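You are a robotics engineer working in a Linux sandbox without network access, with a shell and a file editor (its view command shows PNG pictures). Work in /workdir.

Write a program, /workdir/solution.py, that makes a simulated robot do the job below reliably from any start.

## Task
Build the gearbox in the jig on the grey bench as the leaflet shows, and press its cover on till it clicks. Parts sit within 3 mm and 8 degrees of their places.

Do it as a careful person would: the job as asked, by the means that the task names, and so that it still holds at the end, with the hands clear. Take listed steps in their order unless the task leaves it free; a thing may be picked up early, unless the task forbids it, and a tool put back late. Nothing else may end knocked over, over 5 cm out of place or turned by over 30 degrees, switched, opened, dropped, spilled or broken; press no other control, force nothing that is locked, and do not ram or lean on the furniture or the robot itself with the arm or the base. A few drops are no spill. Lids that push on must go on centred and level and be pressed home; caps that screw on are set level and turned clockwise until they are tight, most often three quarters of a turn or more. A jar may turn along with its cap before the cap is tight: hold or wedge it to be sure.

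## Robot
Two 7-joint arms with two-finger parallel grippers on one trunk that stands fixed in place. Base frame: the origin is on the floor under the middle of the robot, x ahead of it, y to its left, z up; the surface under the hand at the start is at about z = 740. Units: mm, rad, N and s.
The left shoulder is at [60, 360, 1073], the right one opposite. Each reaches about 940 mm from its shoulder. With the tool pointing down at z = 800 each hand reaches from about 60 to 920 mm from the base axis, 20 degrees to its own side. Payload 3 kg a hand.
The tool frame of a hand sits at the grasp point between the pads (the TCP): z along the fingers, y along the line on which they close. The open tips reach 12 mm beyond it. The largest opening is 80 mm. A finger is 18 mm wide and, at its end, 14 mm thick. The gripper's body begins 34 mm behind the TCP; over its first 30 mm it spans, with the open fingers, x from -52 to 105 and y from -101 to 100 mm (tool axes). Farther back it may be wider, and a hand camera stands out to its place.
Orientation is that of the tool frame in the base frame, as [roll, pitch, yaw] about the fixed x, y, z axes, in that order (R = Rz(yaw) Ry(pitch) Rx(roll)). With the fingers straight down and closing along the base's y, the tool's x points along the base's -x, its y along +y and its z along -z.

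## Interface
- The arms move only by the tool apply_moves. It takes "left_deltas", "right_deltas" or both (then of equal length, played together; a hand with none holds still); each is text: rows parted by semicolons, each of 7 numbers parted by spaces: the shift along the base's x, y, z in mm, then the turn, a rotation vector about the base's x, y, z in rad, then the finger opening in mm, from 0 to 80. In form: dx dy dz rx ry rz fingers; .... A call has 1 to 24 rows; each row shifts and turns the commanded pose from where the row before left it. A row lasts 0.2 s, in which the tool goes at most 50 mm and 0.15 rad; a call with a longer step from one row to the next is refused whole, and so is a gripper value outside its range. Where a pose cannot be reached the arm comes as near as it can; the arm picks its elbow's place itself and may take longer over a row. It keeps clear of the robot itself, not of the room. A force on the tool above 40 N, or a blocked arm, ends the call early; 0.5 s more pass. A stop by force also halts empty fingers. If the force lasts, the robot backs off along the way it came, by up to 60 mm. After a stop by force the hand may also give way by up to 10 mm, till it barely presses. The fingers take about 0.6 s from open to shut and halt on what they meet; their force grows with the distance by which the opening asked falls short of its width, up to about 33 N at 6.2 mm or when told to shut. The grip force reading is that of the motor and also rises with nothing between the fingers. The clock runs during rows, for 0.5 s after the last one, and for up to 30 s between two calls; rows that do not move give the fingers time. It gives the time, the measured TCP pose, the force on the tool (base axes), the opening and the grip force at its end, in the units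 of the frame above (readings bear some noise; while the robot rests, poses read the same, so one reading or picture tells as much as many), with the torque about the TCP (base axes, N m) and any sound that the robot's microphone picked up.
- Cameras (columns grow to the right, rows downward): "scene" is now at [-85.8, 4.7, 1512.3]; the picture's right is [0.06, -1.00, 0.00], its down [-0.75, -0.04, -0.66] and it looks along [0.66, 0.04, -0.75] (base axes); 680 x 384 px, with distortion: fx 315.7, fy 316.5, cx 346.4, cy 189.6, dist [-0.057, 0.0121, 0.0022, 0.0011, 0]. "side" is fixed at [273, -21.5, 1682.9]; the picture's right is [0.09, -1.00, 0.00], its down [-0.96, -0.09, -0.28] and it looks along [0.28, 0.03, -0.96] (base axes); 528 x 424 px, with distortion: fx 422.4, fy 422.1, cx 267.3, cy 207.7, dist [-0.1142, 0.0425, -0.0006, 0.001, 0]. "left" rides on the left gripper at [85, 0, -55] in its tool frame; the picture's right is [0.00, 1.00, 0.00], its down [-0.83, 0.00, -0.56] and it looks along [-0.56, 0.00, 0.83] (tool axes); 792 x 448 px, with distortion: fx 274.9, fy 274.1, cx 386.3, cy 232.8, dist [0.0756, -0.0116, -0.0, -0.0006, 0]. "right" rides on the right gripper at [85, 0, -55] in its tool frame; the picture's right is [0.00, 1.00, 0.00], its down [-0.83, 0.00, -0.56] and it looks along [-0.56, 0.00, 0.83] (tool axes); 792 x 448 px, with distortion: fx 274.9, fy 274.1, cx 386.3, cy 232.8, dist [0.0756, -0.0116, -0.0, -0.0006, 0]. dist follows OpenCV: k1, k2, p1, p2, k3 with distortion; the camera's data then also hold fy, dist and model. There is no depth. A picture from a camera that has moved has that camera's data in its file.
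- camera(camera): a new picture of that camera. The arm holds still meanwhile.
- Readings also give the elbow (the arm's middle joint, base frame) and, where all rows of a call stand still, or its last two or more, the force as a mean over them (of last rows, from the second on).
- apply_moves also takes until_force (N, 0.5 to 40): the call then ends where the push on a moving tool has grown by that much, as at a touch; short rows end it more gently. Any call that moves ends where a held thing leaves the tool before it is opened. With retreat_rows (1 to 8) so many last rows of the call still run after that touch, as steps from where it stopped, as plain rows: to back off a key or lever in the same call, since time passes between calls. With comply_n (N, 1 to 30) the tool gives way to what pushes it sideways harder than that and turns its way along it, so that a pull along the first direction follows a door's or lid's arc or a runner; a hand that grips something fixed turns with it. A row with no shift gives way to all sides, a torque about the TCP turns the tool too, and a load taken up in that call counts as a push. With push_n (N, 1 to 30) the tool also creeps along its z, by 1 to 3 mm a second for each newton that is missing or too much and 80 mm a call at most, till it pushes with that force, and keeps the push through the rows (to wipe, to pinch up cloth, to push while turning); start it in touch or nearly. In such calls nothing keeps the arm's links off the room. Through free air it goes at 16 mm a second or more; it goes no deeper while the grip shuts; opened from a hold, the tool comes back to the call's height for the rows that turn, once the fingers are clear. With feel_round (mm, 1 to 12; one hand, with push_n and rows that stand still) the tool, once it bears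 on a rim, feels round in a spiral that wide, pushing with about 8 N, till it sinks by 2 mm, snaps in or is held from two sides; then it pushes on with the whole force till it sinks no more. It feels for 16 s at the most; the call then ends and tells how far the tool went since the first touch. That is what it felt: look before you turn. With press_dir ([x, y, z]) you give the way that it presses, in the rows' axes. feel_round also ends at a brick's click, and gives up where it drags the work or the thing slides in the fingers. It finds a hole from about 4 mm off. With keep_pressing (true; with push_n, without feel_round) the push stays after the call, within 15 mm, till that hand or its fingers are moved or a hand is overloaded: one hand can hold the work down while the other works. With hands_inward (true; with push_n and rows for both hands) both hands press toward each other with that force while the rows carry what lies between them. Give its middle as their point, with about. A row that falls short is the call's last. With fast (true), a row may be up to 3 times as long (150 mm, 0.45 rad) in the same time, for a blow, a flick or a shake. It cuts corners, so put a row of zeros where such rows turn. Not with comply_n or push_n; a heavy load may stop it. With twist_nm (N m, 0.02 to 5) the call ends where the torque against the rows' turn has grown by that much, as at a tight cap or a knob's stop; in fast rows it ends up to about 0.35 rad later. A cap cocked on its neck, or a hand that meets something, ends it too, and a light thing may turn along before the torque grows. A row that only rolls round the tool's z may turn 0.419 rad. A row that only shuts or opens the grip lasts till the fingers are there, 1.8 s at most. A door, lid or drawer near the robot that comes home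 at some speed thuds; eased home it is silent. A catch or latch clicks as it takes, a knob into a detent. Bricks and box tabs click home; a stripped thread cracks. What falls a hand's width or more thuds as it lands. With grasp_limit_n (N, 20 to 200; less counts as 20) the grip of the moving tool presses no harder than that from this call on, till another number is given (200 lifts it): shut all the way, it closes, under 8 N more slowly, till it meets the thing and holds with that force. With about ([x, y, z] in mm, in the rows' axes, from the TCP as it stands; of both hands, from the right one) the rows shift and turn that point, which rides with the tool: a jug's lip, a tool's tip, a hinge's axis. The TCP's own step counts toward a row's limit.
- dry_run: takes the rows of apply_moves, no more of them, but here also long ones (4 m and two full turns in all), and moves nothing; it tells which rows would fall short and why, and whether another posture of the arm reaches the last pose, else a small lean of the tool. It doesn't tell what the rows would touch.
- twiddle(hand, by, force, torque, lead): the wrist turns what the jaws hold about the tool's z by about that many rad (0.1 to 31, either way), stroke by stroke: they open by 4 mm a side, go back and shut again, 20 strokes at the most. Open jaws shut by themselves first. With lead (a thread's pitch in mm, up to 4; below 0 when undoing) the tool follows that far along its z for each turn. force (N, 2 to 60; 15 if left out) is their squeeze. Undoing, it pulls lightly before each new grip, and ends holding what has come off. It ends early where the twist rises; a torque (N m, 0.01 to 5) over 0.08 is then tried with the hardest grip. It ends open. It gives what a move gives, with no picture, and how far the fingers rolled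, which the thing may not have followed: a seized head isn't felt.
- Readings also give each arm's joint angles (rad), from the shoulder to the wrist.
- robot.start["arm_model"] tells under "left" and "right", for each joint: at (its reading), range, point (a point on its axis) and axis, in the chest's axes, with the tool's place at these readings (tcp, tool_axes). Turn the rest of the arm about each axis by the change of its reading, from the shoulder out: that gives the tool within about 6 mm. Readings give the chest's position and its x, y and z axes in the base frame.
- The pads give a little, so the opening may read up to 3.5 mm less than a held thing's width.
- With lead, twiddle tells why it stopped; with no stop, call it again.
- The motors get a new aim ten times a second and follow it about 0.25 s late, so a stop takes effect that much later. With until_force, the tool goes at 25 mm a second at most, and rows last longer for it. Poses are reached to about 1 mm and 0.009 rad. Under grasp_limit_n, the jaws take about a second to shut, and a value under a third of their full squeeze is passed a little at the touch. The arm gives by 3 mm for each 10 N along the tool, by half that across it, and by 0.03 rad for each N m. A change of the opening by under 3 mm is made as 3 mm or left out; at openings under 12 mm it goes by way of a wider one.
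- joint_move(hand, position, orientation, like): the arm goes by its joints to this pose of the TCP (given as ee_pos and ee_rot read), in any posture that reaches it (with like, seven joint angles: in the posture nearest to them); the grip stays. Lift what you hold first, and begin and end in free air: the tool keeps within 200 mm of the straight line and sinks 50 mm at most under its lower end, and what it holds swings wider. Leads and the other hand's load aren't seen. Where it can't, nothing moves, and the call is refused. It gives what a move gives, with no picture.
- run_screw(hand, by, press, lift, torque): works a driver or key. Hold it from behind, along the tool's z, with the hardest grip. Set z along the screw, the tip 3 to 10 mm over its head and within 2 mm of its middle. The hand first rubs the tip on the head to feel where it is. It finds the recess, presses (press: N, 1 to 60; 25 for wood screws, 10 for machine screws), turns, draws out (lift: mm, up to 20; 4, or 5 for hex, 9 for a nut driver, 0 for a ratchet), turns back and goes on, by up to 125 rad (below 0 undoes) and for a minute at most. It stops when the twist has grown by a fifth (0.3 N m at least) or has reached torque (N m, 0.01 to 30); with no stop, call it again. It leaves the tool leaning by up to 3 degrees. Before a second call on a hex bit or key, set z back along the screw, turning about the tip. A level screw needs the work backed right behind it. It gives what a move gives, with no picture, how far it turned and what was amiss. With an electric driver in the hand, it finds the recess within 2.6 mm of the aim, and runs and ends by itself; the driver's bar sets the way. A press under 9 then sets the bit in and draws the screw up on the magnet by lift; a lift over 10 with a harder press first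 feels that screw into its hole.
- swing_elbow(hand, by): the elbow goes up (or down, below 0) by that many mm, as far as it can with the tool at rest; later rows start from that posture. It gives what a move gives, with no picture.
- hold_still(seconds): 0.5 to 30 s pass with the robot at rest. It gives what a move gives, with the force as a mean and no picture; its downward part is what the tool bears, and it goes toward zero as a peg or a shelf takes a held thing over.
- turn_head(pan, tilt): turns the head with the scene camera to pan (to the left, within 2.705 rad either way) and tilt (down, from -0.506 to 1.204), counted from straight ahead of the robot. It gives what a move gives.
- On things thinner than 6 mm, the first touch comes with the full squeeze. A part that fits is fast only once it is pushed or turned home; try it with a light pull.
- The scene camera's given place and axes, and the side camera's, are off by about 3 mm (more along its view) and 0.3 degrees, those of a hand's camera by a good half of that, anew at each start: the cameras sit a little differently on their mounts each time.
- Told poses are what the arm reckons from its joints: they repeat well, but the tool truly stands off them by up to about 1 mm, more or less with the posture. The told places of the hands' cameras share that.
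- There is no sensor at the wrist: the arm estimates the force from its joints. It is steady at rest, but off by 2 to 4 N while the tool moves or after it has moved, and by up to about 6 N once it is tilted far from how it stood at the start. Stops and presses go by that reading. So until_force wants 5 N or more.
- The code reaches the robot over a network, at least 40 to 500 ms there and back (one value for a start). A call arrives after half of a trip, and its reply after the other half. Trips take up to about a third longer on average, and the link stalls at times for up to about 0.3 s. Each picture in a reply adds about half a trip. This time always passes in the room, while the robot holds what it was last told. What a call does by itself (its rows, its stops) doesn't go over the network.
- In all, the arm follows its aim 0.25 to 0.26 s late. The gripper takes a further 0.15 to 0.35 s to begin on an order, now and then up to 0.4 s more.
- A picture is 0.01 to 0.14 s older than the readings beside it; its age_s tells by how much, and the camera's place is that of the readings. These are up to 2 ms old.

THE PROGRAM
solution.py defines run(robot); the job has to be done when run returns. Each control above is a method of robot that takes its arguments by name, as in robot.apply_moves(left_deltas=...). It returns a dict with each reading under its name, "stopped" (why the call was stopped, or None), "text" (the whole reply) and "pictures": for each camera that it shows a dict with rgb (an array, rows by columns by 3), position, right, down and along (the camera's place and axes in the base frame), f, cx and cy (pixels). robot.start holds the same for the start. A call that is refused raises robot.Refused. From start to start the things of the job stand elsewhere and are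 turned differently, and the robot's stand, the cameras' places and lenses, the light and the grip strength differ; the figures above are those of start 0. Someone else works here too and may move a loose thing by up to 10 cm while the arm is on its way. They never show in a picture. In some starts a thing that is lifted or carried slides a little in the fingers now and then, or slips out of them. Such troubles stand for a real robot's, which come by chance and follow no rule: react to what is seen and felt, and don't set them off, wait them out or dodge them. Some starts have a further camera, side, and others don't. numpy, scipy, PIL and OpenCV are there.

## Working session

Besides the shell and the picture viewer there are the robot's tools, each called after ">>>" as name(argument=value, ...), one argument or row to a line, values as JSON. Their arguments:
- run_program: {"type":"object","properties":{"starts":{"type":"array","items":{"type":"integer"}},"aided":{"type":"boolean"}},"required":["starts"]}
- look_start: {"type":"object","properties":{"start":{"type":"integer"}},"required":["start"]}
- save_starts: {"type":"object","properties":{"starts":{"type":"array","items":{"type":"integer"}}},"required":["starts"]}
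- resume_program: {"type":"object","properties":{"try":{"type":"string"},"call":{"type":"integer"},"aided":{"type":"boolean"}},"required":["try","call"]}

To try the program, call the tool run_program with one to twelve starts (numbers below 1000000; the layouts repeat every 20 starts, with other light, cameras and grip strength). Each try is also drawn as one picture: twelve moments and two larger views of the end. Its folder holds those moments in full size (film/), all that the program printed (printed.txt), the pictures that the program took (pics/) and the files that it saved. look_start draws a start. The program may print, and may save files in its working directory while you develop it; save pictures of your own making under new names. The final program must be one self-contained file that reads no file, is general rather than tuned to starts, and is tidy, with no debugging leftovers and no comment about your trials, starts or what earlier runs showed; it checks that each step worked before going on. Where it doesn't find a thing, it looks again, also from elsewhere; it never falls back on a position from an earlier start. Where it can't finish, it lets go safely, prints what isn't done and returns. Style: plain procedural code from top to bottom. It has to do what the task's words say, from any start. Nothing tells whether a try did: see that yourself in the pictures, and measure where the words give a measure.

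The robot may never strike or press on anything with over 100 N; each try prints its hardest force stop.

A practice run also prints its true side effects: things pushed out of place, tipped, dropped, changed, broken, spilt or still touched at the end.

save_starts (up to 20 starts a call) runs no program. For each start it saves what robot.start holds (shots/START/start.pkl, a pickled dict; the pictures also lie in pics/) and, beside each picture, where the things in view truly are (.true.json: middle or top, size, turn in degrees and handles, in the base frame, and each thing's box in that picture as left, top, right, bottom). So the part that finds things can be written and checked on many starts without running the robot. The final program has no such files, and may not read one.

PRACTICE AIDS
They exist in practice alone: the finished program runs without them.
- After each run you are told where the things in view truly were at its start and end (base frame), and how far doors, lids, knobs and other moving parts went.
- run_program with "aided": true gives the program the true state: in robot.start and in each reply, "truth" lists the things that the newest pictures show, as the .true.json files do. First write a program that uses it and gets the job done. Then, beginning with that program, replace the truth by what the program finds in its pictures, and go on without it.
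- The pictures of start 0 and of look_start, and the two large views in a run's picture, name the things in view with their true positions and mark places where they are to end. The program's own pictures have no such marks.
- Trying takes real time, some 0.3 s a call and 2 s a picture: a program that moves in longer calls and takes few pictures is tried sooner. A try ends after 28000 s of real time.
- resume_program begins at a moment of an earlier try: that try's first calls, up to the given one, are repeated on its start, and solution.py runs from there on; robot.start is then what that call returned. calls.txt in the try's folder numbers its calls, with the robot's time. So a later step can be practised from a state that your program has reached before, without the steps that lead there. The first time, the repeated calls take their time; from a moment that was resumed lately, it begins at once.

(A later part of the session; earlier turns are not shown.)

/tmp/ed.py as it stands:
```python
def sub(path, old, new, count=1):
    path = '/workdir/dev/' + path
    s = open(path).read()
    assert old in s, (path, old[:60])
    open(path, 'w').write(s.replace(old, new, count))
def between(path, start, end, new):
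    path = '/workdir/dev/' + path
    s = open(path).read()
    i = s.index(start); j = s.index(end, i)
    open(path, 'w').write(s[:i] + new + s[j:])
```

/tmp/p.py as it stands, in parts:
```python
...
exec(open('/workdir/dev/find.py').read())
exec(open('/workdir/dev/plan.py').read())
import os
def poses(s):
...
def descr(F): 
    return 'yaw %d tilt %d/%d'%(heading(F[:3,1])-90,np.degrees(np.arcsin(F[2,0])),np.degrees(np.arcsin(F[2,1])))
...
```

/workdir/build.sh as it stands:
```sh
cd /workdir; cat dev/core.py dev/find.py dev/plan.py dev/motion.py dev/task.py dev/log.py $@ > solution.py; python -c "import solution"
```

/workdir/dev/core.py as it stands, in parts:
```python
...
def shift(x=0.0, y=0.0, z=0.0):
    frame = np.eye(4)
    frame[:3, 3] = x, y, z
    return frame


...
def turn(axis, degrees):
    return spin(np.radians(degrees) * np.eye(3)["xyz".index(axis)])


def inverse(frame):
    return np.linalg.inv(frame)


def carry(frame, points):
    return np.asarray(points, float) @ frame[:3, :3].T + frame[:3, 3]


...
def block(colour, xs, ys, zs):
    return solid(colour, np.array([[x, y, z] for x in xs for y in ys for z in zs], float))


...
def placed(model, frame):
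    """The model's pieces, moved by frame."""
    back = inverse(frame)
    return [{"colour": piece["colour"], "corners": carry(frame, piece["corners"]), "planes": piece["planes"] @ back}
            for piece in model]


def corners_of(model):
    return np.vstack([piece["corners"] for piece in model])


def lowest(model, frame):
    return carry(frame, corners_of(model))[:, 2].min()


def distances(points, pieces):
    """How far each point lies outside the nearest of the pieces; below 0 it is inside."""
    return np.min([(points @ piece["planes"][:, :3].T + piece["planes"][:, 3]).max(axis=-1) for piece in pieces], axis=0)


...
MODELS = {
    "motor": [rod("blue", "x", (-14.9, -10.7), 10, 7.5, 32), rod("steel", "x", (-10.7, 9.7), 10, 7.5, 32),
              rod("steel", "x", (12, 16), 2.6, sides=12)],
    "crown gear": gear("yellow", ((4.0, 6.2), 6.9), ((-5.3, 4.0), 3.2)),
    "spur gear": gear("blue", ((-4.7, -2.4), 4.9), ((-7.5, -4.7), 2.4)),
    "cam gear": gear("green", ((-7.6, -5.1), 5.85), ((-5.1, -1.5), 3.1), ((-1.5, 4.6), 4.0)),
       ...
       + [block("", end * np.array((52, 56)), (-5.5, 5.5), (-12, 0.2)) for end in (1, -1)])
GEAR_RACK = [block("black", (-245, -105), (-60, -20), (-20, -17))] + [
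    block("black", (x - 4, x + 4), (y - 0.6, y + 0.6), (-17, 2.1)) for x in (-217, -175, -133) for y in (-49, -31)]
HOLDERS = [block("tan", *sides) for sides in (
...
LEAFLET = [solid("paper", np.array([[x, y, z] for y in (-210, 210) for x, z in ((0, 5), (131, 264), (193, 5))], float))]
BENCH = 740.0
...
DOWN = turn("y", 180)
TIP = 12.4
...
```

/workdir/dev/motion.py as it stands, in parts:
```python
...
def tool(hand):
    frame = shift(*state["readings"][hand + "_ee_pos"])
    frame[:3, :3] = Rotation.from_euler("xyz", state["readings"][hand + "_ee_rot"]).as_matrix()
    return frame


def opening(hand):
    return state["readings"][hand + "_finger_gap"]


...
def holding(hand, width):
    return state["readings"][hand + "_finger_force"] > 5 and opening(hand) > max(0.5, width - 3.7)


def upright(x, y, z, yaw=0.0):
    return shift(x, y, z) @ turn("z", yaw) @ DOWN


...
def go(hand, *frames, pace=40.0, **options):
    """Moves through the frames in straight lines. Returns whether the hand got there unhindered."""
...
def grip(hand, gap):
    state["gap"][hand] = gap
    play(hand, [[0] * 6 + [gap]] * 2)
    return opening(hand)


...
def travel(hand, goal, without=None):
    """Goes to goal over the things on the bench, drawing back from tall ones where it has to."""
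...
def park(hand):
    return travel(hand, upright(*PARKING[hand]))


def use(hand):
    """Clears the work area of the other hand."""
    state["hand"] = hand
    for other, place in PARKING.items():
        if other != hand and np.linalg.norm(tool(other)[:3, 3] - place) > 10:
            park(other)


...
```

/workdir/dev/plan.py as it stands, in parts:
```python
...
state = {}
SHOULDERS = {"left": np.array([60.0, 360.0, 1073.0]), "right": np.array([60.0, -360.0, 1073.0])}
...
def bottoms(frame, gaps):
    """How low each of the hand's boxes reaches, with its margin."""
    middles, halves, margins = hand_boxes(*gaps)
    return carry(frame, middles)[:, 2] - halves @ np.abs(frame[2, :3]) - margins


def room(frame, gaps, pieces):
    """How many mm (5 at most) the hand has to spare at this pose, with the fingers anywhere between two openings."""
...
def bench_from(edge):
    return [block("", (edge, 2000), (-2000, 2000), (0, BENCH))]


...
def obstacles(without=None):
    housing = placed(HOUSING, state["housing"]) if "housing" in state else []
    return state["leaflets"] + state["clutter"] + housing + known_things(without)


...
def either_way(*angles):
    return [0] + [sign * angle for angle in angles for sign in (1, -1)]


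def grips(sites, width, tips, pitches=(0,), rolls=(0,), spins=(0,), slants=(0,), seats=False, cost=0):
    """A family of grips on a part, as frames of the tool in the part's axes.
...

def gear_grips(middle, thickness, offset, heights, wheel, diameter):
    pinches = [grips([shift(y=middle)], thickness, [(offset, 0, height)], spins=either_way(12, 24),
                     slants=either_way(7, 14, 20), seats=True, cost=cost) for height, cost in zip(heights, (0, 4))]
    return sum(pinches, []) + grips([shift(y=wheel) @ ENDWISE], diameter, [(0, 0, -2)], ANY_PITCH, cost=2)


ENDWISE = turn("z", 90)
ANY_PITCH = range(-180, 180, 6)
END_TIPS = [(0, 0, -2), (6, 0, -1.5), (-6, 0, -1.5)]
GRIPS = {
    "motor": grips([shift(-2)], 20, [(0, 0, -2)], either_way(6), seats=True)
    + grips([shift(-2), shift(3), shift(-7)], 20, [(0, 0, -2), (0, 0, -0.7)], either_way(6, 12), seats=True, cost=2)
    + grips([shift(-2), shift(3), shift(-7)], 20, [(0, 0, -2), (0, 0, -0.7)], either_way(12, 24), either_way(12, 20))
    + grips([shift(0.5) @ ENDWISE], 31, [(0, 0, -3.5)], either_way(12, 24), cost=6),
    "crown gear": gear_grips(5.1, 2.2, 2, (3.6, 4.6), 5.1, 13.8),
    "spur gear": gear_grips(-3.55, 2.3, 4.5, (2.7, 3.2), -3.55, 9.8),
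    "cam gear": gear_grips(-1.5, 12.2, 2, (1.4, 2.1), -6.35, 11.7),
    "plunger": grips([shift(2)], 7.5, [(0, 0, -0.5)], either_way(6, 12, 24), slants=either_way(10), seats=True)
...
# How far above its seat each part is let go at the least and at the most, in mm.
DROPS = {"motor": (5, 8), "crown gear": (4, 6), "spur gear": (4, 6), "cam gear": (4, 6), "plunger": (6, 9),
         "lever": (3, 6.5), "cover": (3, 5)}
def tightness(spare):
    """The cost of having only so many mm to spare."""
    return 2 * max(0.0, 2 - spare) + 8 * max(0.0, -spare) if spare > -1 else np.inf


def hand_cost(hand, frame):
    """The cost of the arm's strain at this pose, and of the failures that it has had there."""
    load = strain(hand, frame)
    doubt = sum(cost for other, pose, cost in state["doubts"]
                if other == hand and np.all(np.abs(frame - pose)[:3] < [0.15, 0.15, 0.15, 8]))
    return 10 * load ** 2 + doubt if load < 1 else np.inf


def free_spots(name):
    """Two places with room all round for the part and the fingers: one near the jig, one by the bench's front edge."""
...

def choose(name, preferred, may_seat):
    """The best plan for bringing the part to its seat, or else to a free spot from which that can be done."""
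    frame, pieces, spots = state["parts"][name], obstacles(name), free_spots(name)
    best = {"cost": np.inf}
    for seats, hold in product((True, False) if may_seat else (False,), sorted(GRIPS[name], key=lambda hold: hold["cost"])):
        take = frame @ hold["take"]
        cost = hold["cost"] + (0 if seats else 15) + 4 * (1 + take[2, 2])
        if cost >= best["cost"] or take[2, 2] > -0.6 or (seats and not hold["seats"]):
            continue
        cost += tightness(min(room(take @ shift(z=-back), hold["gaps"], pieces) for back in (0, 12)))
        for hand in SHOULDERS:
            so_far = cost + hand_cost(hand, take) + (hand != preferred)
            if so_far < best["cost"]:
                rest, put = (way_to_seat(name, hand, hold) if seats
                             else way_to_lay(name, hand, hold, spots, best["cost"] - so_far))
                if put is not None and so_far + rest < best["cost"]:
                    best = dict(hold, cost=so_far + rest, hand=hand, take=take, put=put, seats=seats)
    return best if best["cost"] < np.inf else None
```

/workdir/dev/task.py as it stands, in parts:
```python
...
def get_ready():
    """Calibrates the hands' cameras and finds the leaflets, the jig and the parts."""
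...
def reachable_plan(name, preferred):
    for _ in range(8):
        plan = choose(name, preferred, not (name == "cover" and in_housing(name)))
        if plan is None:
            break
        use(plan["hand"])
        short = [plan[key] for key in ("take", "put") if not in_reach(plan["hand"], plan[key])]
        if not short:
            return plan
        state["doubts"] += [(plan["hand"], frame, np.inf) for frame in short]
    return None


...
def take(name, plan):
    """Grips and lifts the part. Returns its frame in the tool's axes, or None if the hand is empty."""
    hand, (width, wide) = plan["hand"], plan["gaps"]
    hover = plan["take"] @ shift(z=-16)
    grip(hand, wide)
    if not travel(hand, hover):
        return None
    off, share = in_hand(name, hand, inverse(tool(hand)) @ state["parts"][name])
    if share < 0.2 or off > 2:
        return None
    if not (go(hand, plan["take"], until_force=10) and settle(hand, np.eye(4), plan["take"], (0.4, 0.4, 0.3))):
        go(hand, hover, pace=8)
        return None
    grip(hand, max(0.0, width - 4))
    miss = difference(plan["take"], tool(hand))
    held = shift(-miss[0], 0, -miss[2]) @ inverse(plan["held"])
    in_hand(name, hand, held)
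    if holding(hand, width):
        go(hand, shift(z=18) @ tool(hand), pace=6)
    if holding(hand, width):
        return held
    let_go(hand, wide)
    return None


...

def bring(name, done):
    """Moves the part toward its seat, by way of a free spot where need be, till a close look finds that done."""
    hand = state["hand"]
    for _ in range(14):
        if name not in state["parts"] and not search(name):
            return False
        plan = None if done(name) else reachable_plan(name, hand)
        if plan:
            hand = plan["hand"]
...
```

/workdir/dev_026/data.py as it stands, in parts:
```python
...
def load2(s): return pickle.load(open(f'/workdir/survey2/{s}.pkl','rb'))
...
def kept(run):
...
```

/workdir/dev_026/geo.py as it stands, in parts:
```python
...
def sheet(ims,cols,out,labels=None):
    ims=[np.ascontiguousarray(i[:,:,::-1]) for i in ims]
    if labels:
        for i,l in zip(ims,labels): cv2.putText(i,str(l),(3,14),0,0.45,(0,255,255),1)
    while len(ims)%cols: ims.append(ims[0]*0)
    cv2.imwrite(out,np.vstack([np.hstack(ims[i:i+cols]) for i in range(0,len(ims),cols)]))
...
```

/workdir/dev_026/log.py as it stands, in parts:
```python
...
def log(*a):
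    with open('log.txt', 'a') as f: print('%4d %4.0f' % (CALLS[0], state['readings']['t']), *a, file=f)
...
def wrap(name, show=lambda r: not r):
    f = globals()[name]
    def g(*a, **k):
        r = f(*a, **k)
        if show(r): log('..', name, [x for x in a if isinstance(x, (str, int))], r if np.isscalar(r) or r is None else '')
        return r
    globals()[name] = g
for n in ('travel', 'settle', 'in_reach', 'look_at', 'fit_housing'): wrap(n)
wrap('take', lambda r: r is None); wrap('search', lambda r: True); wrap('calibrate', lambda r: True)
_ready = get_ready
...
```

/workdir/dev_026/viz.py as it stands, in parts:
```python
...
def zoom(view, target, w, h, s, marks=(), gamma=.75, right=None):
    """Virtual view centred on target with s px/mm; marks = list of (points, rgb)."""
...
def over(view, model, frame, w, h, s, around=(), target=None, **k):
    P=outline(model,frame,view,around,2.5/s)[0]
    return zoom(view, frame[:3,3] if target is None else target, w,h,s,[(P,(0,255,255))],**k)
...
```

```bash
cd /workdir; for f in runs/02[1-6]*/log.txt; do echo == $f; grep -A7 "plan cam" $f | cut -c1-210 | head -34; done
```

```text
== runs/021_start0/log.txt
 265  377 plan cam gear right seat c3.6 (12.2, 18.2) take [572.9 111.3 774.5] y89 p0 r0 put [613.1 -22.  775.9] y89 p0 r0
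 268  387    hand [ 1.   0.1  1.   0.   0.  -0.2] 0.91 gap 18.6 T[ 0.4 -0.3  0.3] y-90 t0
 272  392    hand [ 0.8 -0.1  0.7 -0.3  0.2 -0.3] 0.70 gap 11.6 T[ 0.6 -0.3  0.2] y-90 t0
 275  397    hand [ 0.1 -0.2  0.2 -0.3 -0.2 -0.1] 0.70 gap 11.6 T[0.1 0.2 0.6] y-90 t2
 286  411 look cam gear right ['0.93', '0.89'] SEAT [-0.6 -0.5 -0.2  1.   0.   0. ] T[ 0.8 -0.5  0.1] y-90 t22 H [614.7 -20.7 760.2]
 295  424 look plunger right ['1.00', '0.95'] at [ 574.6 -159.6  756.5] moved [ 0.4 -0.  -0.7  1.5  1.4 -1.4] T[ 0.4 -0.4  0.5] y90 t0 H [614.7 -20.7 760.2]
 297  424 plan plunger right seat c0.8 (7.5, 13.5) take [ 574.6 -157.6  768.4] y90 p0 r0 put [614.7 -54.7 773.5] y89 p0 r0
 300  433    hand [-2.5  0.   2.7 -0.1  2.5  0.1] 0.97 gap 13.3 T[ 0.4 -0.4  0.5] y90 t0
== runs/021_start14/log.txt
== runs/022_start0/log.txt
 195  297 plan cam gear left seat c4.9 (12.2, 18.2) take [573.1 110.4 774.5] y-90 p0 r0 put [613.5 -22.5 773.8] y-90 p0 r0 drop 1.0
 198  308    hand [0.1 0.  0.2] [-0.5  0.6  0.2] 0.66 gap 17.8 T[0.5 0.6 0.3] y-90 t0 
 207  317    hand [-0.2  0.1 -0.4] [-0.3  0.5  0.1] 0.38 gap 11.6 T[0.5 0.7 0.3] y-91 t1 
 210  322    hand [-0.3 -0.2  0.3] [-0.6  1.8 -0.2] 0.98 gap 11.4 T[0.4 0.6 0.1] y-90 t4 Hagain [-0.8 -0.3 -0.2] 0.76
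 224  340 look cam gear left ['0.86', '0.82'] SEAT [ 0.1 -0.2 -0.1 -0.5  0.2 -2. ] T[0.2 1.2 0.1] y-90 t22 H [615.  -20.6 760.2]
 240  363 look plunger left ['0.94', '0.57'] at [ 574.9 -160.1  757. ] moved [ 0.1 -0.1 -0.2 -0.2  0.8  0. ] T[0.1 0.1 0. ] y90 t0 H [615.1 -20.7 759.9]
 242  363 plan plunger left seat c1.7 (7.5, 13.5) take [ 575.1 -157.8  768.8] y-89 p-1 r-1 put [615.2 -54.6 773.5] y-89 p0 r0 drop 7.5
 245  372    hand [ 0.1  0.3 -3.5] [ 0.2 -2.2  0. ] 0.91 gap 14.0 T[0.1 0.1 0. ] y90 t0 
== runs/022_start12/log.txt
 202  281 plan cam gear left seat c7.0 (12.2, 18.2) take [673.2 161.7 775.2] y-90 p0 r0 put [713.6  29.1 773.8] y-90 p0 r0 drop 1.0
 205  292    hand [-0.1 -0.1 -0.2] [-0.5  0.5  0.3] 0.70 gap 18.6 T[ 0.4 -0.7 -0.4] y-90 t0 
 217  305    hand [-0.  -1.  -0.2] [-0.3  0.  -0. ] 0.08 gap 7.0 T[ 0.5 -1.6 -6.4] y-85 t57 
 218  307 .. take ['cam gear'] None
 227  316 look cam gear left ['0.22', '0.74'] at [675.3 162.1 754.4] moved [ 1.6  0.7 -6.  55.7 -4.8 -9.3] T[-0.3 -0.1 -0.4] y-85 t57 H [715.1  30.7 760.2]
 229  316 plan cam gear left RELAY c23.1 (11.7, 15.2) take [669.4 163.2 759.3] y-10 p-13 r0 put [600.5  30.3 755.9] y29 p41 r0 drop -9.9
 232  333    hand [ 0.2  0.  -0.5] [0.6 0.4 1.1] 0.27 gap 15.4 T[-0.3 -0.1 -0.4] y-85 t57 
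 243  344    hand [-0.1  0.3 -1. ] [0.3 0.  0. ] 0.40 gap 9.9 T[-0.3  0.   0.6] y-86 t58 
 246  350    hand [0.1 0.2 0.3] [ 0.4 -0.1 -0.1] 0.71 gap 9.9 T[ 0.2 -0.2  0.2] y-59 t17 
 258  366 look cam gear left ['0.76', '0.70'] at [600.5  31.1 744.5] moved [-0.6  1.3 -4.6 -9.5 -0.2  0.5] T[ 0.5 -0.1 -0.5] y-63 t18 H [715.1  30.7 760.2]
 260  366 plan cam gear left seat c0.3 (12.2, 18.2) take [602.3  29.9 759.4] y-59 p0 r-9 put [713.6  29.1 773.8] y-90 p0 r0 drop 1.0
 263  376    hand [0.1 0.1 0.6] [-1.9  0.8 -0.2] 0.57 gap 18.6 T[ 0.5 -0.1 -0.5] y-63 t18 
 268  381    hand [-0.2  0.3 -0.1] [-0.9  0.2  0. ] 0.23 gap 11.2 T[ 0.4 -0.1  0.5] y-63 t20 
 269  381 !! apply_moves {} stopped in row 5 (left hand): the held thing left the tool; the commanded pose is now the measured one None
 269  383 .. take ['cam gear'] None
 278  391 look cam gear left ['0.76', '0.72'] at [601.6  32.1 744.3] moved [-0.3  1.5  0.1 -0.9 -0.1  0.8] T[ 0.4 -0.1  0.7] y-61 t14 H [715.1  30.7 760.2]
 280  391 plan cam gear left seat c1.8 (12.2, 18.2) take [603.6  31.  759.2] y-59 p0 r-10 put [713.6  29.1 773.8] y-90 p0 r0 drop 1.0
 283  401    hand [-0.3  0.1 -0.3] [ 0.2  0.1 -0.6] 0.56 gap 18.6 T[ 0.4 -0.1  0.7] y-61 t14 
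 290  409    hand [-0.2  0.8 -0.3] [-0.5 -0.3 -0.2] 0.22 gap 11.5 T[-0.  -0.3  0.7] y-62 t16 
 293  413    hand [-0.1  0.6  0.4] [-1.6  0.3 -1. ] 1.00 gap 11.5 T[ 0.5 -1.2  0.4] y-91 t13 Hagain [-0.4 -0.2 -0. ] 0.85
 315  438 look cam gear left ['1.01', '0.97'] SEAT [ 0.9 -0.1  0.   0.8 -0.4 -0.9] T[0.6 0.2 0.1] y-90 t22 H [714.5  31.2 760.1]
 332  469 look plunger right ['1.00'] at [ 675.3 -110.1  757.4] moved [ 0.1  0.3 -2.2 -3.1 -9.6  9.6] T[-0.3  0.1 -0.4] y90 t0 H [715.   30.1 760.5]
 334  469 plan plunger right seat c2.1 (7.5, 13.5) take [ 675.  -108.1  769.3] y90 p0 r-1 put [714.9  -4.  773.1] y89 p0 r0 drop 7.0
 337  474    hand [ 0.1 -0.1 -3.1] [ 0.1  2.1 -0. ] 0.95 gap 14.1 T[-0.3  0.1 -0.4] y90 t0 
== runs/022_start14/log.txt
== runs/022_start5/log.txt
 221  294 plan cam gear left seat c5.3 (12.2, 18.2) take [572.9 111.1 774.8] y-90 p0 r0 put [613.5 -21.7 773.5] y-90 p0 r0 drop 1.0
 224  304    hand [-0.1  0.1 -0.1] [-0.9  0.3  0.1] 0.86 gap 18.2 T[ 0.5 -0.1 -0.1] y-90 t0 
 231  311    hand [-0.2  0.1 -0. ] [-1.1  0.3  0.2] 0.61 gap 11.3 T[ 0.3 -0.1 -0.1] y-90 t1 
 234  315    hand [-0.2 -0.1  1.2] [-2.5  0.9 -1.1] 0.97 gap 11.3 T[ 0.1 -0.3  0. ] y-90 t3 Hagain [-0.1 -0.  -0.3] 0.57
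 247  330 look cam gear left ['1.00', '0.95'] SEAT [ 0.9 -0.5 -0.1 -0.  -0.1 -0.7] T[0.8 0.2 0.3] y-90 t22 H [614.6 -19.8 760. ]
 263  352 look plunger left ['0.95', '0.55'] at [ 574.7 -159.8  756.9] moved [ 0.3  0.6 -1.6 -2.  -6.7  3.5] T[ 0.3 -0.2  0.1] y90 t0 H [614.7 -19.7 760. ]
 265  352 plan plunger left seat c1.5 (7.5, 13.5) take [ 574.2 -157.6  768.7] y-89 p0 r2 put [614.6 -53.7 773.3] y-90 p0 r0 drop 7.5
 268  367    hand [-0.1 -0.  -3.7] [ 0.2 -3.  -0.1] 0.95 gap 13.9 T[ 0.3 -0.2  0.1] y90 t0 
== runs/026_start20/log.txt
== runs/026_start21/log.txt
== runs/026_start24/log.txt
 236  342 plan cam gear left seat c6.7 (12.2, 18.2) take [621.  161.1 773.7] y-90 p0 r6 put [662.7  29.3 775.5] y-90 p0 r0 drop 4.0
 239  354    hand [-0.1 -0.2  0.4] [0.3 0.3 0.8] 0.77 gap 18.3 T[ 0.8 -0.   0.1] y-90 t0 
 240  354 !! apply_moves {'until_force': 10} stopped in row 2 (left hand): the force on the tool passed its limit at 40 N (the readings are from after the stop); the commanded pose is now the measured one None
 241  356 .. take ['cam gear'] None
 250  366 look cam gear left ['0.92', '0.89'] at [624.2 163.1 759.9] moved [-0.1 -0.  -0.1  0.  -0.   0.2] T[ 0.8 -0.1  0.1] y-90 t0 H [664.2  30.8 759.9]
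 252  366 plan cam gear left seat c8.0 (12.2, 18.2) take [621.  161.2 773.6] y-90 p0 r6 put [662.7  29.3 775.5] y-90 p0 r0 drop 4.0
 255  378    hand [0.1 0.  0.5] [ 0.9 -0.3  0.4] 0.84 gap 18.7 T[ 0.8 -0.1  0.1] y-90 t0 
 259  386    hand [ 1.2  0.7 -0.5] [ 0.8 -0.6  0.2] 0.62 gap 13.9 T[ 1.5 -0.1  1.2] y-90 t8 
 262  391 .. take ['cam gear'] None
 271  401 look cam gear left ['0.12', '0.83'] at [623.2 171.3 754. ] moved [-8.2 -1.  -5.8 59.3 23.5 38.9] T[ 0.8  0.7 -0. ] y-122 t83 H [664.2  30.8 759.9]
 273  401 plan cam gear left RELAY c27.3 (11.7, 17.7) take [618.4 166.9 758.2] y42 p-20 r0 put [550.6  30.  755.9] y0 p41 r0 drop -9.6
 277  421    hand [0.2 0.5 0.2] [ 1.  -0.1 -0.2] 0.54 gap 18.3 T[ 0.8  0.7 -0. ] y-122 t83 
 278  421 !! apply_moves {'until_force': 10} stopped in row 1 (left hand): the force on the tool changed by as much as was asked; the commanded pose now lies on the row's line, as far along as the tool got None
 279  423 .. take ['cam gear'] None
 288  438 look cam gear left ['0.91', '0.88'] at [623.2 171.6 754.4] moved [-0.2  0.4  0.   0.5  0.   0. ] T[ 0.8  0.4 -0.4] y-122 t83 H [664.2  30.8 759.9]
 290  438 plan cam gear left RELAY c27.7 (11.7, 17.7) take [617.6 166.4 758. ] y42 p-26 r0 put [549.8  30.  755.9] y0 p35 r0 drop -10.2
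 293  454    hand [-0.3  0.2 -0.3] [ 0.4 -0.4 -0. ] 0.32 gap 17.4 T[ 0.8  0.4 -0.4] y-122 t83 
 294  454 !! apply_moves {'until_force': 10} stopped in row 1 (left hand): the force on the tool changed by as much as was asked; the commanded pose now lies on the row's line, as far along as the tool got None
 295  456 .. take ['cam gear'] None
 305  477 look cam gear right ['0.79', '0.75'] at [623.4 173.  754.3] moved [-0.9  0.4 -1.1  0.6 -0.1 -0. ] T[ 0.6 -1.  -0.3] y-122 t83 H [664.2  30.8 759.9]
 307  477 plan cam gear right RELAY c28.2 (11.7, 17.7) take [618.5 168.5 758.3] y42 p-21 r0 put [550.5  29.7 755.9] y-30 p41 r0 drop -9.6
 310  492    hand [-0.   0.2 -0.2] [ 0.8 -0.1 -0.3] 0.37 gap 17.2 T[ 0.6 -1.  -0.3] y-122 t83 
 311  492 !! apply_moves {'until_force': 10} stopped in row 1 (right hand): the force on the tool changed by as much as was asked; the commanded pose now lies on the row's line, as far along as the tool got Non
 312  494 .. take ['cam gear'] None
 321  509 look cam gear right ['0.84', '0.79'] at [623.3 173.  754.6] moved [-0.1  0.2  0.2  0.7 -0.3 -0.2] T[ 0.7 -1.  -0.6] y-122 t83 H [664.2  30.8 759.9]
 323  509 plan cam gear right RELAY c29.4 (11.7, 17.7) take [617.6 167.8 758. ] y42 p-28 r0 put [549.8  30.  755.9] y0 p35 r0 drop -10.2
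 326  524    hand [-0.5 -0.   0.3] [ 0.6 -0.2  0.1] 0.40 gap 17.4 T[ 0.7 -1.  -0.6] y-122 t83 
 327  524 !! apply_moves {'until_force': 10} stopped in row 1 (right hand): the force on the tool changed by as much as was asked; the commanded pose now lies on the row's line, as far along as the tool got Non
 328  526 .. take ['cam gear'] None
 337  541 look cam gear right ['0.84', '0.79'] at [623.2 172.8 754.6] moved [ 0.1 -0.1  0.2 -0.5  0.1  0.1] T[ 0.8 -0.8 -0.6] y-122 t83 H [664.2  30.8 759.9]
 339  541 plan cam gear right RELAY c29.9 (11.7, 17.7) take [619.  169.  758.9] y42 p-15 r0 put [551.2  29.3 756.8] y-30 p47 r0 drop -7.9
 342  556    hand [ 0.1 -0.2 -0.5] [ 0.3  0.  -0.3] 0.44 gap 18.1 T[ 0.8 -0.8 -0.6] y-122 t83 
 343  556 !! apply_moves {'until_force': 10} stopped in row 1 (right hand): the force on the tool changed by as much as was asked; the commanded pose now lies on the row's line, as far along as the tool got Non
 344  558 .. take ['cam gear'] None
== runs/026_start25/log.txt
 222  336 plan cam gear left seat c7.1 (12.2, 18.2) take [571.6 111.2 773.9] y-90 p0 r7 put [613.7 -20.5 776.1] y-90 p0 r0 drop 4.0
 225  348    hand [ 0.2 -0.1  0.2] [-0.8 -0.2  0.3] 0.70 gap 18.0 T[ 0.1 -0.1 -0.2] y-90 t0 
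 230  354 .. settle ['left'] False
 231  356 .. take ['cam gear'] None
 248  382 look cam gear right ['0.95', '0.90'] at [573.9 113.8 760.3] moved [-0.7 -1.   0.1 -0.7  0.   1.3] T[ 0.1  0.2 -0.3] y-90 t22 H [614.9 -19.2 760.9]
 250  382 plan cam gear right seat c6.9 (12.2, 18.2) take [572.5 111.8 774.1] y90 p0 r0 put [613.5 -20.7 776.5] y89 p0 r0 drop 4.0
 253  394    hand [-0.2  0.3 -1.5] [ 0.7 -1.   0.1] 0.92 gap 18.3 T[ 0.1  0.2 -0.3] y-90 t22 
 259  400    hand [ 0.1 -0.4 -0.7] [0.  0.6 0.4] 0.66 gap 11.4 T[-0.2 -0.8 -0.3] y-89 t22 
 262  405    hand [ 0.2 -0.4 -0.3] [-0.7  0.3  0.2] 0.78 gap 11.4 T[-0.2 -1.  -0.4] y-89 t22 Hagain [0.5 0.  0. ] 1.00
 276  423 look cam gear right ['1.03', '0.98'] SEAT [-0.5  0.2  0.1  0.2 -0.   0.3] T[-0.   0.2 -0.5] y-90 t22 H [614.8 -19.2 760.7]
 292  446 look plunger right ['0.99', '0.95'] at [ 575.  -159.7  757.2] moved [-0.2 -0.6 -0.6  1.9  2.1 -1.6] T[-0.  -0.3 -0.2] y90 t0 H [614.7 -19.  760.7]
 294  446 plan plunger right seat c1.5 (7.5, 13.5) take [ 575.2 -157.6  769. ] y89 p0 r0 put [614.6 -53.  774. ] y89 p0 r0 drop 7.5
 297  455    hand [ 0.   0.3 -2.6] [-0.5  2.   0.2] 0.97 gap 13.8 T[-0.  -0.3 -0.2] y90 t0 
== runs/026_start26/log.txt
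== runs/026_start28/log.txt
```

```bash
cd /workdir; export OMP_NUM_THREADS=1; cat > /tmp/c.py <<'EOF'
import sys; sys.path.insert(0,'/workdir/dev')
from data import *
ims=[];lab=[]
for run,calls in (('026_start24',(239,250,271)),('026_start25',(248,259,262))):
    for k in kept(run):
        if k['call'] in calls:
            for v in k['views']:
                ims.append(zoom(v,k['frame'][:3,3],32,26,10,right=v['camera'][:3,0],gamma=.6)); lab.append(f"{run[-2:]} {k['call']}")
sheet(ims,4,labels=lab)
EOF
python /tmp/c.py
```

```text
(no output)
```

View /tmp/a.png

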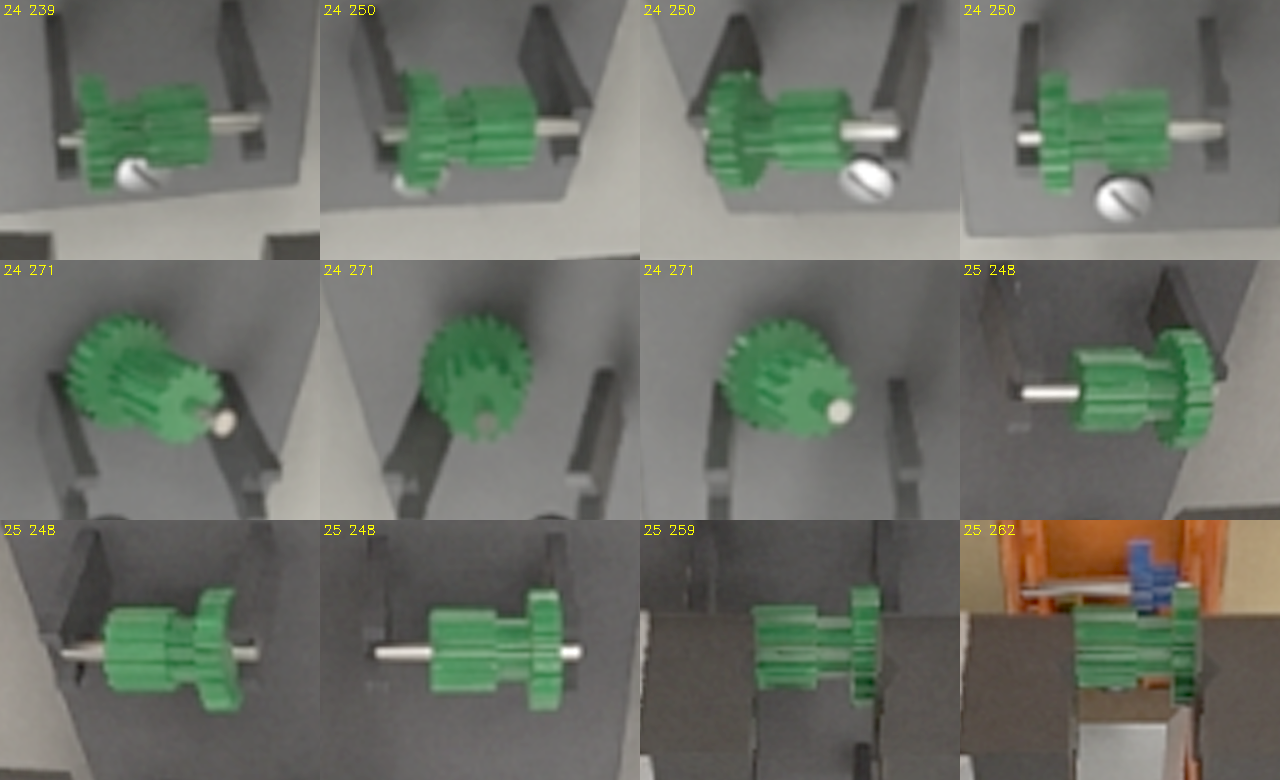

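```bash
cd /tmp; python - <<'EOF'
from ed import *
between('plan.py', 'def gear_grips(', 'ENDWISE = turn', '''def gear_grips(middle, thickness, offset, heights, wheel, diameter):
    """Pinches on a gear's faces at these heights over its axle, and grips across its wheel."""
    pinches = [grips([shift(y=middle)], thickness, [(offset, 0, height)], spins=either_way(12, 24),
                     slants=either_way(7, 14, 20), seats=True, cost=cost) for height, cost in zip(heights, (0, 4))]
    across = [shift(y=wheel) @ ENDWISE]
    return (sum(pinches, []) + grips(across, diameter, [(-2, 0, -1.7)], seats=True, cost=3)
            + grips(across, diameter, [(0, 0, -2)], ANY_PITCH, cost=2))


''')
sub('plan.py', '(1.4, 2.1), -6.35', '(1.8,), -6.35')
sub('plan.py', '"cam gear": (4, 6)', '"cam gear": (4, 7.5)')
sub('plan.py', 'return 2 * max(0.0, 2 - spare) + 8 * max(0.0, -spare) if spare > -1 else np.inf', 'return 2 * max(0.0, 2 - spare) + 6 * max(0.0, 1 - spare) if spare > 0.1 else np.inf')
sub('task.py', 'grip(hand, max(0.0, width - 4))', 'grip(hand, max(0.0, width - (4 if name in ("motor", "cover") else 3)))')
EOF
cd /workdir; sh build.sh; export OMP_NUM_THREADS=1; (python /tmp/p.py 0 1 2 3 4 5 6 7 8 9 > /tmp/o1 2>&1 &  python /tmp/p.py 10 11 12 13 14 15 16 17 18 19 > /tmp/o2 2>&1; wait); cat /tmp/o1 /tmp/o2 | grep -E "^[0-9]|cam|spur|NONE|lever: RELAY"
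```

```text
0 0.7 
1 1.7 
    lever: RELAY 17.7 right w(6.4, 12.4) take yaw 59 tilt 24/0 room 4.4 strain 0.00 put [553. -24. 760.] yaw -29 tilt 24/0
2 0.8 
3 0.8 
    spur gear: seat 9.9 right w(2.3, 8.3) take yaw 89 tilt 0/0 room 0.5 strain 0.55 put [ 711. -116.  777.] yaw -270 tilt 0/0
4 1.8 
    cam gear: seat 10.9 left w(11.7, 17.7) take yaw 0 tilt 0/0 room 0.8 strain 0.00 put [657.  30. 776.] yaw 0 tilt 0/0
5 2.8 
    lever: NONE
6 3.6 
    lever: RELAY 51.8 left w(13, 19) take yaw -146 tilt 2/1 room 0.8 strain 0.00 put [494. -14. 755.] yaw -89 tilt 0/0
7 0.7 
8 1.1 
9 1.1 
10 2.0 
    lever: RELAY 19.0 right w(28.7, 34.7) take yaw -3 tilt 1/-3 room 3.6 strain 0.00 put [604.  74. 762.] yaw -180 tilt 0/-2
11 1.0 
12 1.1 
    lever: RELAY 18.0 right w(6.4, 12.4) take yaw -194 tilt -1/0 room 5.0 strain 0.00 put [597.  28. 762.] yaw -270 tilt -1/0
13 1.2 
14 0.5 
15 0.9 
    spur gear: seat 10.6 left w(2.3, 8.3) take yaw -90 tilt 0/0 room 0.5 strain 0.00 put [611. -16. 777.] yaw -89 tilt 0/0
    cam gear: seat 9.5 left w(11.7, 17.7) take yaw 0 tilt 0/0 room 1.0 strain 0.00 put [607. -20. 776.] yaw 0 tilt 0/0
16 2.8 
    spur gear: RELAY 24.8 left w(9.8, 15.8) take yaw 0 tilt 0/0 room 0.4 strain 0.00 put [593. -20. 756.] yaw 0 tilt 0/0
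    cam gear: seat 11.0 left w(11.7, 17.7) take yaw 0 tilt 0/0 room 1.0 strain 0.00 put [707. -20. 776.] yaw 0 tilt 0/0
17 2.4 
18 1.6 
19 1.9 
```

```bash
cd /workdir; export OMP_NUM_THREADS=1; cat > /tmp/c.py <<'EOF'
import sys; sys.path.insert(0,'/tmp')
from p import *
ims=[];lab=[]
for s in (5,6,3):
    H,L,P=poses(s); V,T,S,C=load2(s)
    F=P['lever']; print(s, (inverse(H)@F).round(2), T['black lever'])
    for v in C['lever'][:3]:
        ims.append(over(v,MODELS['lever'],F,70,56,6,right=v['camera'][:3,0],gamma=.6)); lab.append(s)
    state['housing']=H; state['bench']=bench_from(H[0,3]-368); state['doubts']=[]; state['clutter']=[]; state['leaflets']=placed(LEAFLET,L@shift(-3))
    state['parts']={'lever':F}
    pieces=obstacles('lever'); best={}
    for hold in GRIPS['lever']:
        take=F@hold['take']
        if take[2,2]<-.6:
            r=room(take,hold['gaps'],pieces)
            if r>best.get(hold['gaps'],(-99,))[0]: best[hold['gaps']]=(round(r,1),descr(take))
    print(best)
sheet(ims,3,labels=lab)
EOF
python /tmp/c.py
```

```text
5 [[  0.7    0.27   0.67 -66.88]
 [ -0.66   0.61   0.44 -36.64]
 [ -0.29  -0.75   0.6  -12.54]
 [  0.     0.     0.     1.  ]] {'name': 'black lever', 'centre': [575.0, 44.0, 746.0], 'size': [27.0, 6.0, 17.0], 'yaw': -133.0, 'tilt': 53, 'foot_top_z': [735.0, 757.0]}
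{(6.4, 12.4): (np.float64(-24.5), 'yaw -114 tilt 0/-38'), (6.4, 9.9): (np.float64(-24.5), 'yaw -114 tilt 0/-38'), (27.1, 33.1): (np.float64(-4.3), 'yaw -223 tilt 2/-16'), (27.1, 30.6): (np.float64(-3.9), 'yaw -43 tilt -2/16'), (28.7, 34.7): (np.float64(-0.6), 'yaw -206 tilt 38/-2'), (28.7, 32.2): (np.float64(-0.6), 'yaw -206 tilt 38/-2'), (13, 19): (np.float64(-24.9), 'yaw -146 tilt -2/36'), (13, 16.5): (np.float64(-24.9), 'yaw -146 tilt -2/36')}
6 [[  0.55  -0.01   0.83   2.95]
 [ -0.83   0.05   0.55  54.29]
 [ -0.05  -1.     0.02 -17.07]
 [  0.     0.     0.     1.  ]] {'name': 'black lever', 'centre': [664.0, -25.0, 743.0], 'size': [27.0, 6.0, 17.0], 'yaw': -146.0, 'tilt': 90, 'foot_top_z': [739.0, 747.0]}
{(27.1, 33.1): (np.float64(-7.1), 'yaw -56 tilt 4/2'), (27.1, 30.6): (np.float64(-6.1), 'yaw -236 tilt -4/-2'), (28.7, 34.7): (np.float64(-0.1), 'yaw -34 tilt -2/2'), (28.7, 32.2): (np.float64(-0.1), 'yaw -214 tilt 2/-2'), (13, 19): (np.float64(0.8), 'yaw -146 tilt 2/1'), (13, 16.5): (np.float64(0.8), 'yaw -146 tilt 2/1')}
3 [[  0.79   0.61   0.09 133.06]
 [ -0.61   0.79  -0.07 -11.75]
 [ -0.12  -0.     0.99 -10.17]
 [  0.     0.     0.     1.  ]] {'name': 'black lever', 'centre': [700.0, -257.0, 748.0], 'size': [27.0, 6.0, 17.0], 'yaw': -128.0, 'tilt': 8, 'foot_top_z': [738.0, 759.0]}
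{(6.4, 12.4): (np.float64(3.4), 'yaw 49 tilt 17/9'), (6.4, 9.9): (np.float64(3.9), 'yaw -128 tilt -5/-10'), (27.1, 33.1): (np.float64(0.6), 'yaw -37 tilt -11/6'), (27.1, 30.6): (np.float64(0.7), 'yaw -217 tilt 11/-6'), (28.7, 34.7): (np.float64(2.5), 'yaw -37 tilt 0/-15'), (28.7, 32.2): (np.float64(2.8), 'yaw -217 tilt 0/15')}
```

View /tmp/a.png

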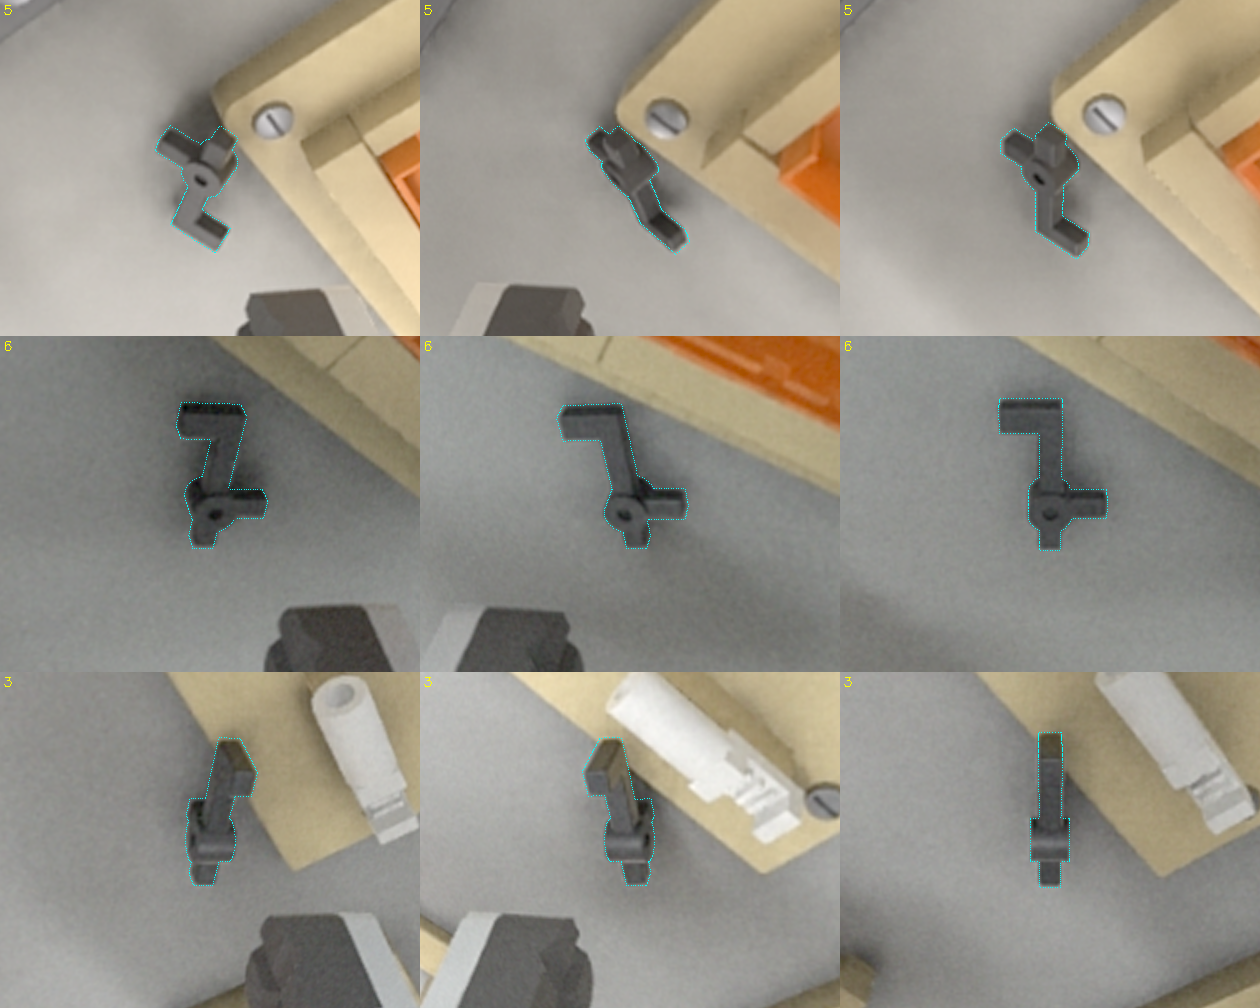

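```bash
cd /tmp; python - <<'EOF'
from ed import *
sub('core.py', '''GEAR_RACK = [block("black", (-245, -105), (-60, -20), (-20, -17))] + [
    block("black", (x - 4, x + 4), (y - 0.6, y + 0.6), (-17, 2.1)) for x in (-217, -175, -133) for y in (-49, -31)]''',
'''RACK_SLOTS = np.array([(x, -40, 0) for x in (-217, -175, -133)])
GEAR_RACK = [block("black", (-245, -105), (-60, -20), (-20, -17))] + [
    block("black", (x - 4, x + 4), (y - 0.6, y + 0.6), (-17, 2.1)) for x in RACK_SLOTS[:, 0] for y in (-49, -31)]''')
sub('plan.py', '''def choose(name, preferred, may_seat):''', '''def surroundings(name):
    """The obstacles round the part. A gear in the rack tells best where the rack's posts are."""
    errors = state["parts"][name][:3, 3] - carry(state["housing"], RACK_SLOTS)
    error = errors[np.argmin(np.linalg.norm(errors, axis=1))]
    return placed(obstacles(name), shift(*error * (np.linalg.norm(error) < 3)))


def choose(name, preferred, may_seat):''')
sub('plan.py', 'state["parts"][name], obstacles(name), free_spots(name)', 'state["parts"][name], surroundings(name), free_spots(name)')
s = open('/workdir/dev/plan.py').read()
s += '''

def choose_nudge(name):
    """The hand, and the start and end of the stroke of its shut fingers, that best push the part into the open."""
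    points, pieces, best = carry(state["parts"][name], corners_of(MODELS[name])), obstacles(name), (np.inf, None)
    middle, top = points.mean(axis=0), points[:, 2].max()
    for course, depth in product(range(0, 360, 15), (2, 3.5, 5.5)):
        way = turn("z", course)[:3, 0]
        clear = [np.min(distances(points + far * way, pieces)) for far in (3, 10, 25)]
        caught = points[points[:, 2] > top - depth]
        behind = np.min((caught - caught.mean(axis=0)) @ way) - 11.5
        for hand, flip, aside in product(SHOULDERS, (0, 180), (0, 9, -9)) if min(clear) > -1.5 else ():
            start, end = (shift(*caught.mean(axis=0)[:2], top - depth + TIP) @ turn("z", course)
                          @ shift(behind + far, aside) @ turn("z", flip) @ DOWN for far in (0, 28))
            cost = hand_cost(hand, start) - min(clear[-1], 20) / 2 - 2 * depth + abs(aside) / 5
            if cost < best[0] and min(room(start + share * (end - start), (0, 0), pieces) for share in (0, 0.5, 1)) > 0.6:
                best = cost, (hand, start, end)
    return best[1]
'''
s = s.replace('middle, top = points.mean(axis=0), points[:, 2].max()', 'top = points[:, 2].max()')
open('/workdir/dev/plan.py', 'w').write(s)
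sub('task.py', 'def bring(name, done):', '''def nudge(name):
    """Pushes a part that can't be gripped toward the open. Returns whether there was a way to try."""
    stroke = choose_nudge(name)
    if stroke is None:
        return False
    hand, start, end = stroke
    state["doubts"].append((hand, start, 5))
    use(hand)
    grip(hand, 0)
    if travel(hand, shift(z=15) @ start) and go(hand, start, until_force=6):
        go(hand, end, until_force=6)
        state["parts"][name] = shift(*(tool(hand) - start)[:3, 3] / 2) @ state["parts"][name]
    go(hand, shift(z=20) @ tool(hand), pace=8)
    return True


def bring(name, done):''')
sub('task.py', '''        if plan is None:
            return False
        if plan["hand"] == hand''', '''        if plan is None:
            if nudge(name):
                continue
            return False
        if plan["hand"] == hand''')
sub('motion.py', 'and opening(hand) > max(0.5, width - 3.7)', 'and max(0.5, width - 3.7) < opening(hand) < width + 1')
sub('log.py', "wrap('search', lambda r: True);", "wrap('search', lambda r: True); wrap('nudge', lambda r: True);")
EOF
cd /workdir; cat > dev/x.py <<'EOF'

DROPS["cam gear"] = (7, 7.5)
def build():
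    get_ready()
    for name in ("cam gear", "lever"):
        log('RESULT', name, bring(name, seated))
EOF
sh build.sh dev/x.py; export OMP_NUM_THREADS=1; cat > /tmp/c.py <<'EOF'
import sys; sys.path.insert(0,'/tmp')
from p import *
import time
for s in (5,6):
    H,L,P=poses(s)
    state['housing']=H; state['bench']=bench_from(H[0,3]-368); state['doubts']=[]; state['clutter']=[]; state['leaflets']=placed(LEAFLET,L@shift(-3))
    state['parts']={'lever':P['lever']}
    t=time.time(); h,a,b=choose_nudge('lever'); print(h,(inverse(H)@a)[:3,3],(inverse(H)@b)[:3,3],descr(a),time.time()-t)
for side in (90,-90):
  for yaw in (-90,90,0,-146):
    F=turn('z',yaw)@turn('x',side); F=shift(495,-14,740-lowest(MODELS['lever'],F))@F
    state['parts']={'lever':F}
    t=time.time(); p=choose('lever',None,True)
    print(side,yaw,f"{p['cost']:.1f} {p['hand']} w{p['gaps']} take {descr(p['take'])} room {room(p['take'],p['gaps'],obstacles('lever')):.1f} put {p['put'][:3,3].round()} {descr(p['put'])}", 'low', lowest(MODELS['lever'],p['put']@inverse(p['held'])).round(1), round(time.time()-t,1))
EOF
python /tmp/c.py
```

```text
left [-81.21 -19.99   1.18] [-73.96 -47.04   1.18] yaw -165 tilt 0/0 0.4921896457672119
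left [-18.78  49.89  -6.77] [ 5.47 63.89 -6.77] yaw -59 tilt 0/0 0.6035563945770264
90 -90 48.6 left w(27.1, 33.1) take yaw 0 tilt 0/0 room 1.7 put [503. -25. 755.] yaw 0 tilt 0/0 low 740.6 2.2
90 90 48.6 left w(27.1, 33.1) take yaw -180 tilt 0/0 room 1.7 put [503. -25. 755.] yaw 0 tilt 0/0 low 740.6 2.2
90 0 48.6 right w(27.1, 33.1) take yaw 90 tilt 0/0 room 1.7 put [503. -25. 755.] yaw 0 tilt 0/0 low 740.6 1.7
90 -146 48.6 left w(27.1, 33.1) take yaw -55 tilt 0/0 room 1.7 put [503. -25. 755.] yaw 0 tilt 0/0 low 740.6 1.7
-90 -90 48.6 left w(13, 19) take yaw -89 tilt 0/0 room 1.7 put [494. -26. 755.] yaw -89 tilt 0/0 low 740.6 2.1
-90 90 48.6 left w(27.1, 33.1) take yaw -180 tilt 0/0 room 1.7 put [503. -25. 755.] yaw 0 tilt 0/0 low 740.6 2.2
-90 0 48.6 left w(13, 19) take yaw 0 tilt 0/0 room 1.7 put [494. -26. 755.] yaw -89 tilt 0/0 low 740.6 1.7
-90 -146 48.6 left w(13, 19) take yaw -146 tilt 0/0 room 1.7 put [494. -26. 755.] yaw -89 tilt 0/0 low 740.6 2.2
```

```bash
cd /workdir; cat > dev/x.py <<'EOF'

def build():
    hand = 'left'
    go('right', upright(400, -420, 1000)); park('right')
    grip(hand, 30)
    for pitch, roll in ((0, 0), (20, 0), (35, 0), (44, 0), (-20, 0), (0, 12), (0, 0)):
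        F = shift(430, 280, 0) @ turn('y', pitch) @ turn('x', roll) @ DOWN
        b = bottoms(F, (30, 30))
        F = shift(z=BENCH - b[:2].min()) @ F
        go(hand, shift(z=25) @ F); go(hand, shift(z=3) @ F, pace=8)
        out = []
        for k in range(14):
            go(hand, shift(z=2 - 0.5 * k) @ F, pace=8)
            f = state['readings'][hand + '_wrist_force']
            out.append('%.1f:%.1f' % (bottoms(tool(hand), (30, 30))[:2].min() - BENCH, f[2]))
            if f[2] > 12: break
        print(pitch, roll, 'body', (b[4:].min() - b[:2].min()).round(1), *out)
        go(hand, shift(z=25) @ F)
EOF
sh build.sh dev/x.py
```

```text
(no output)
```

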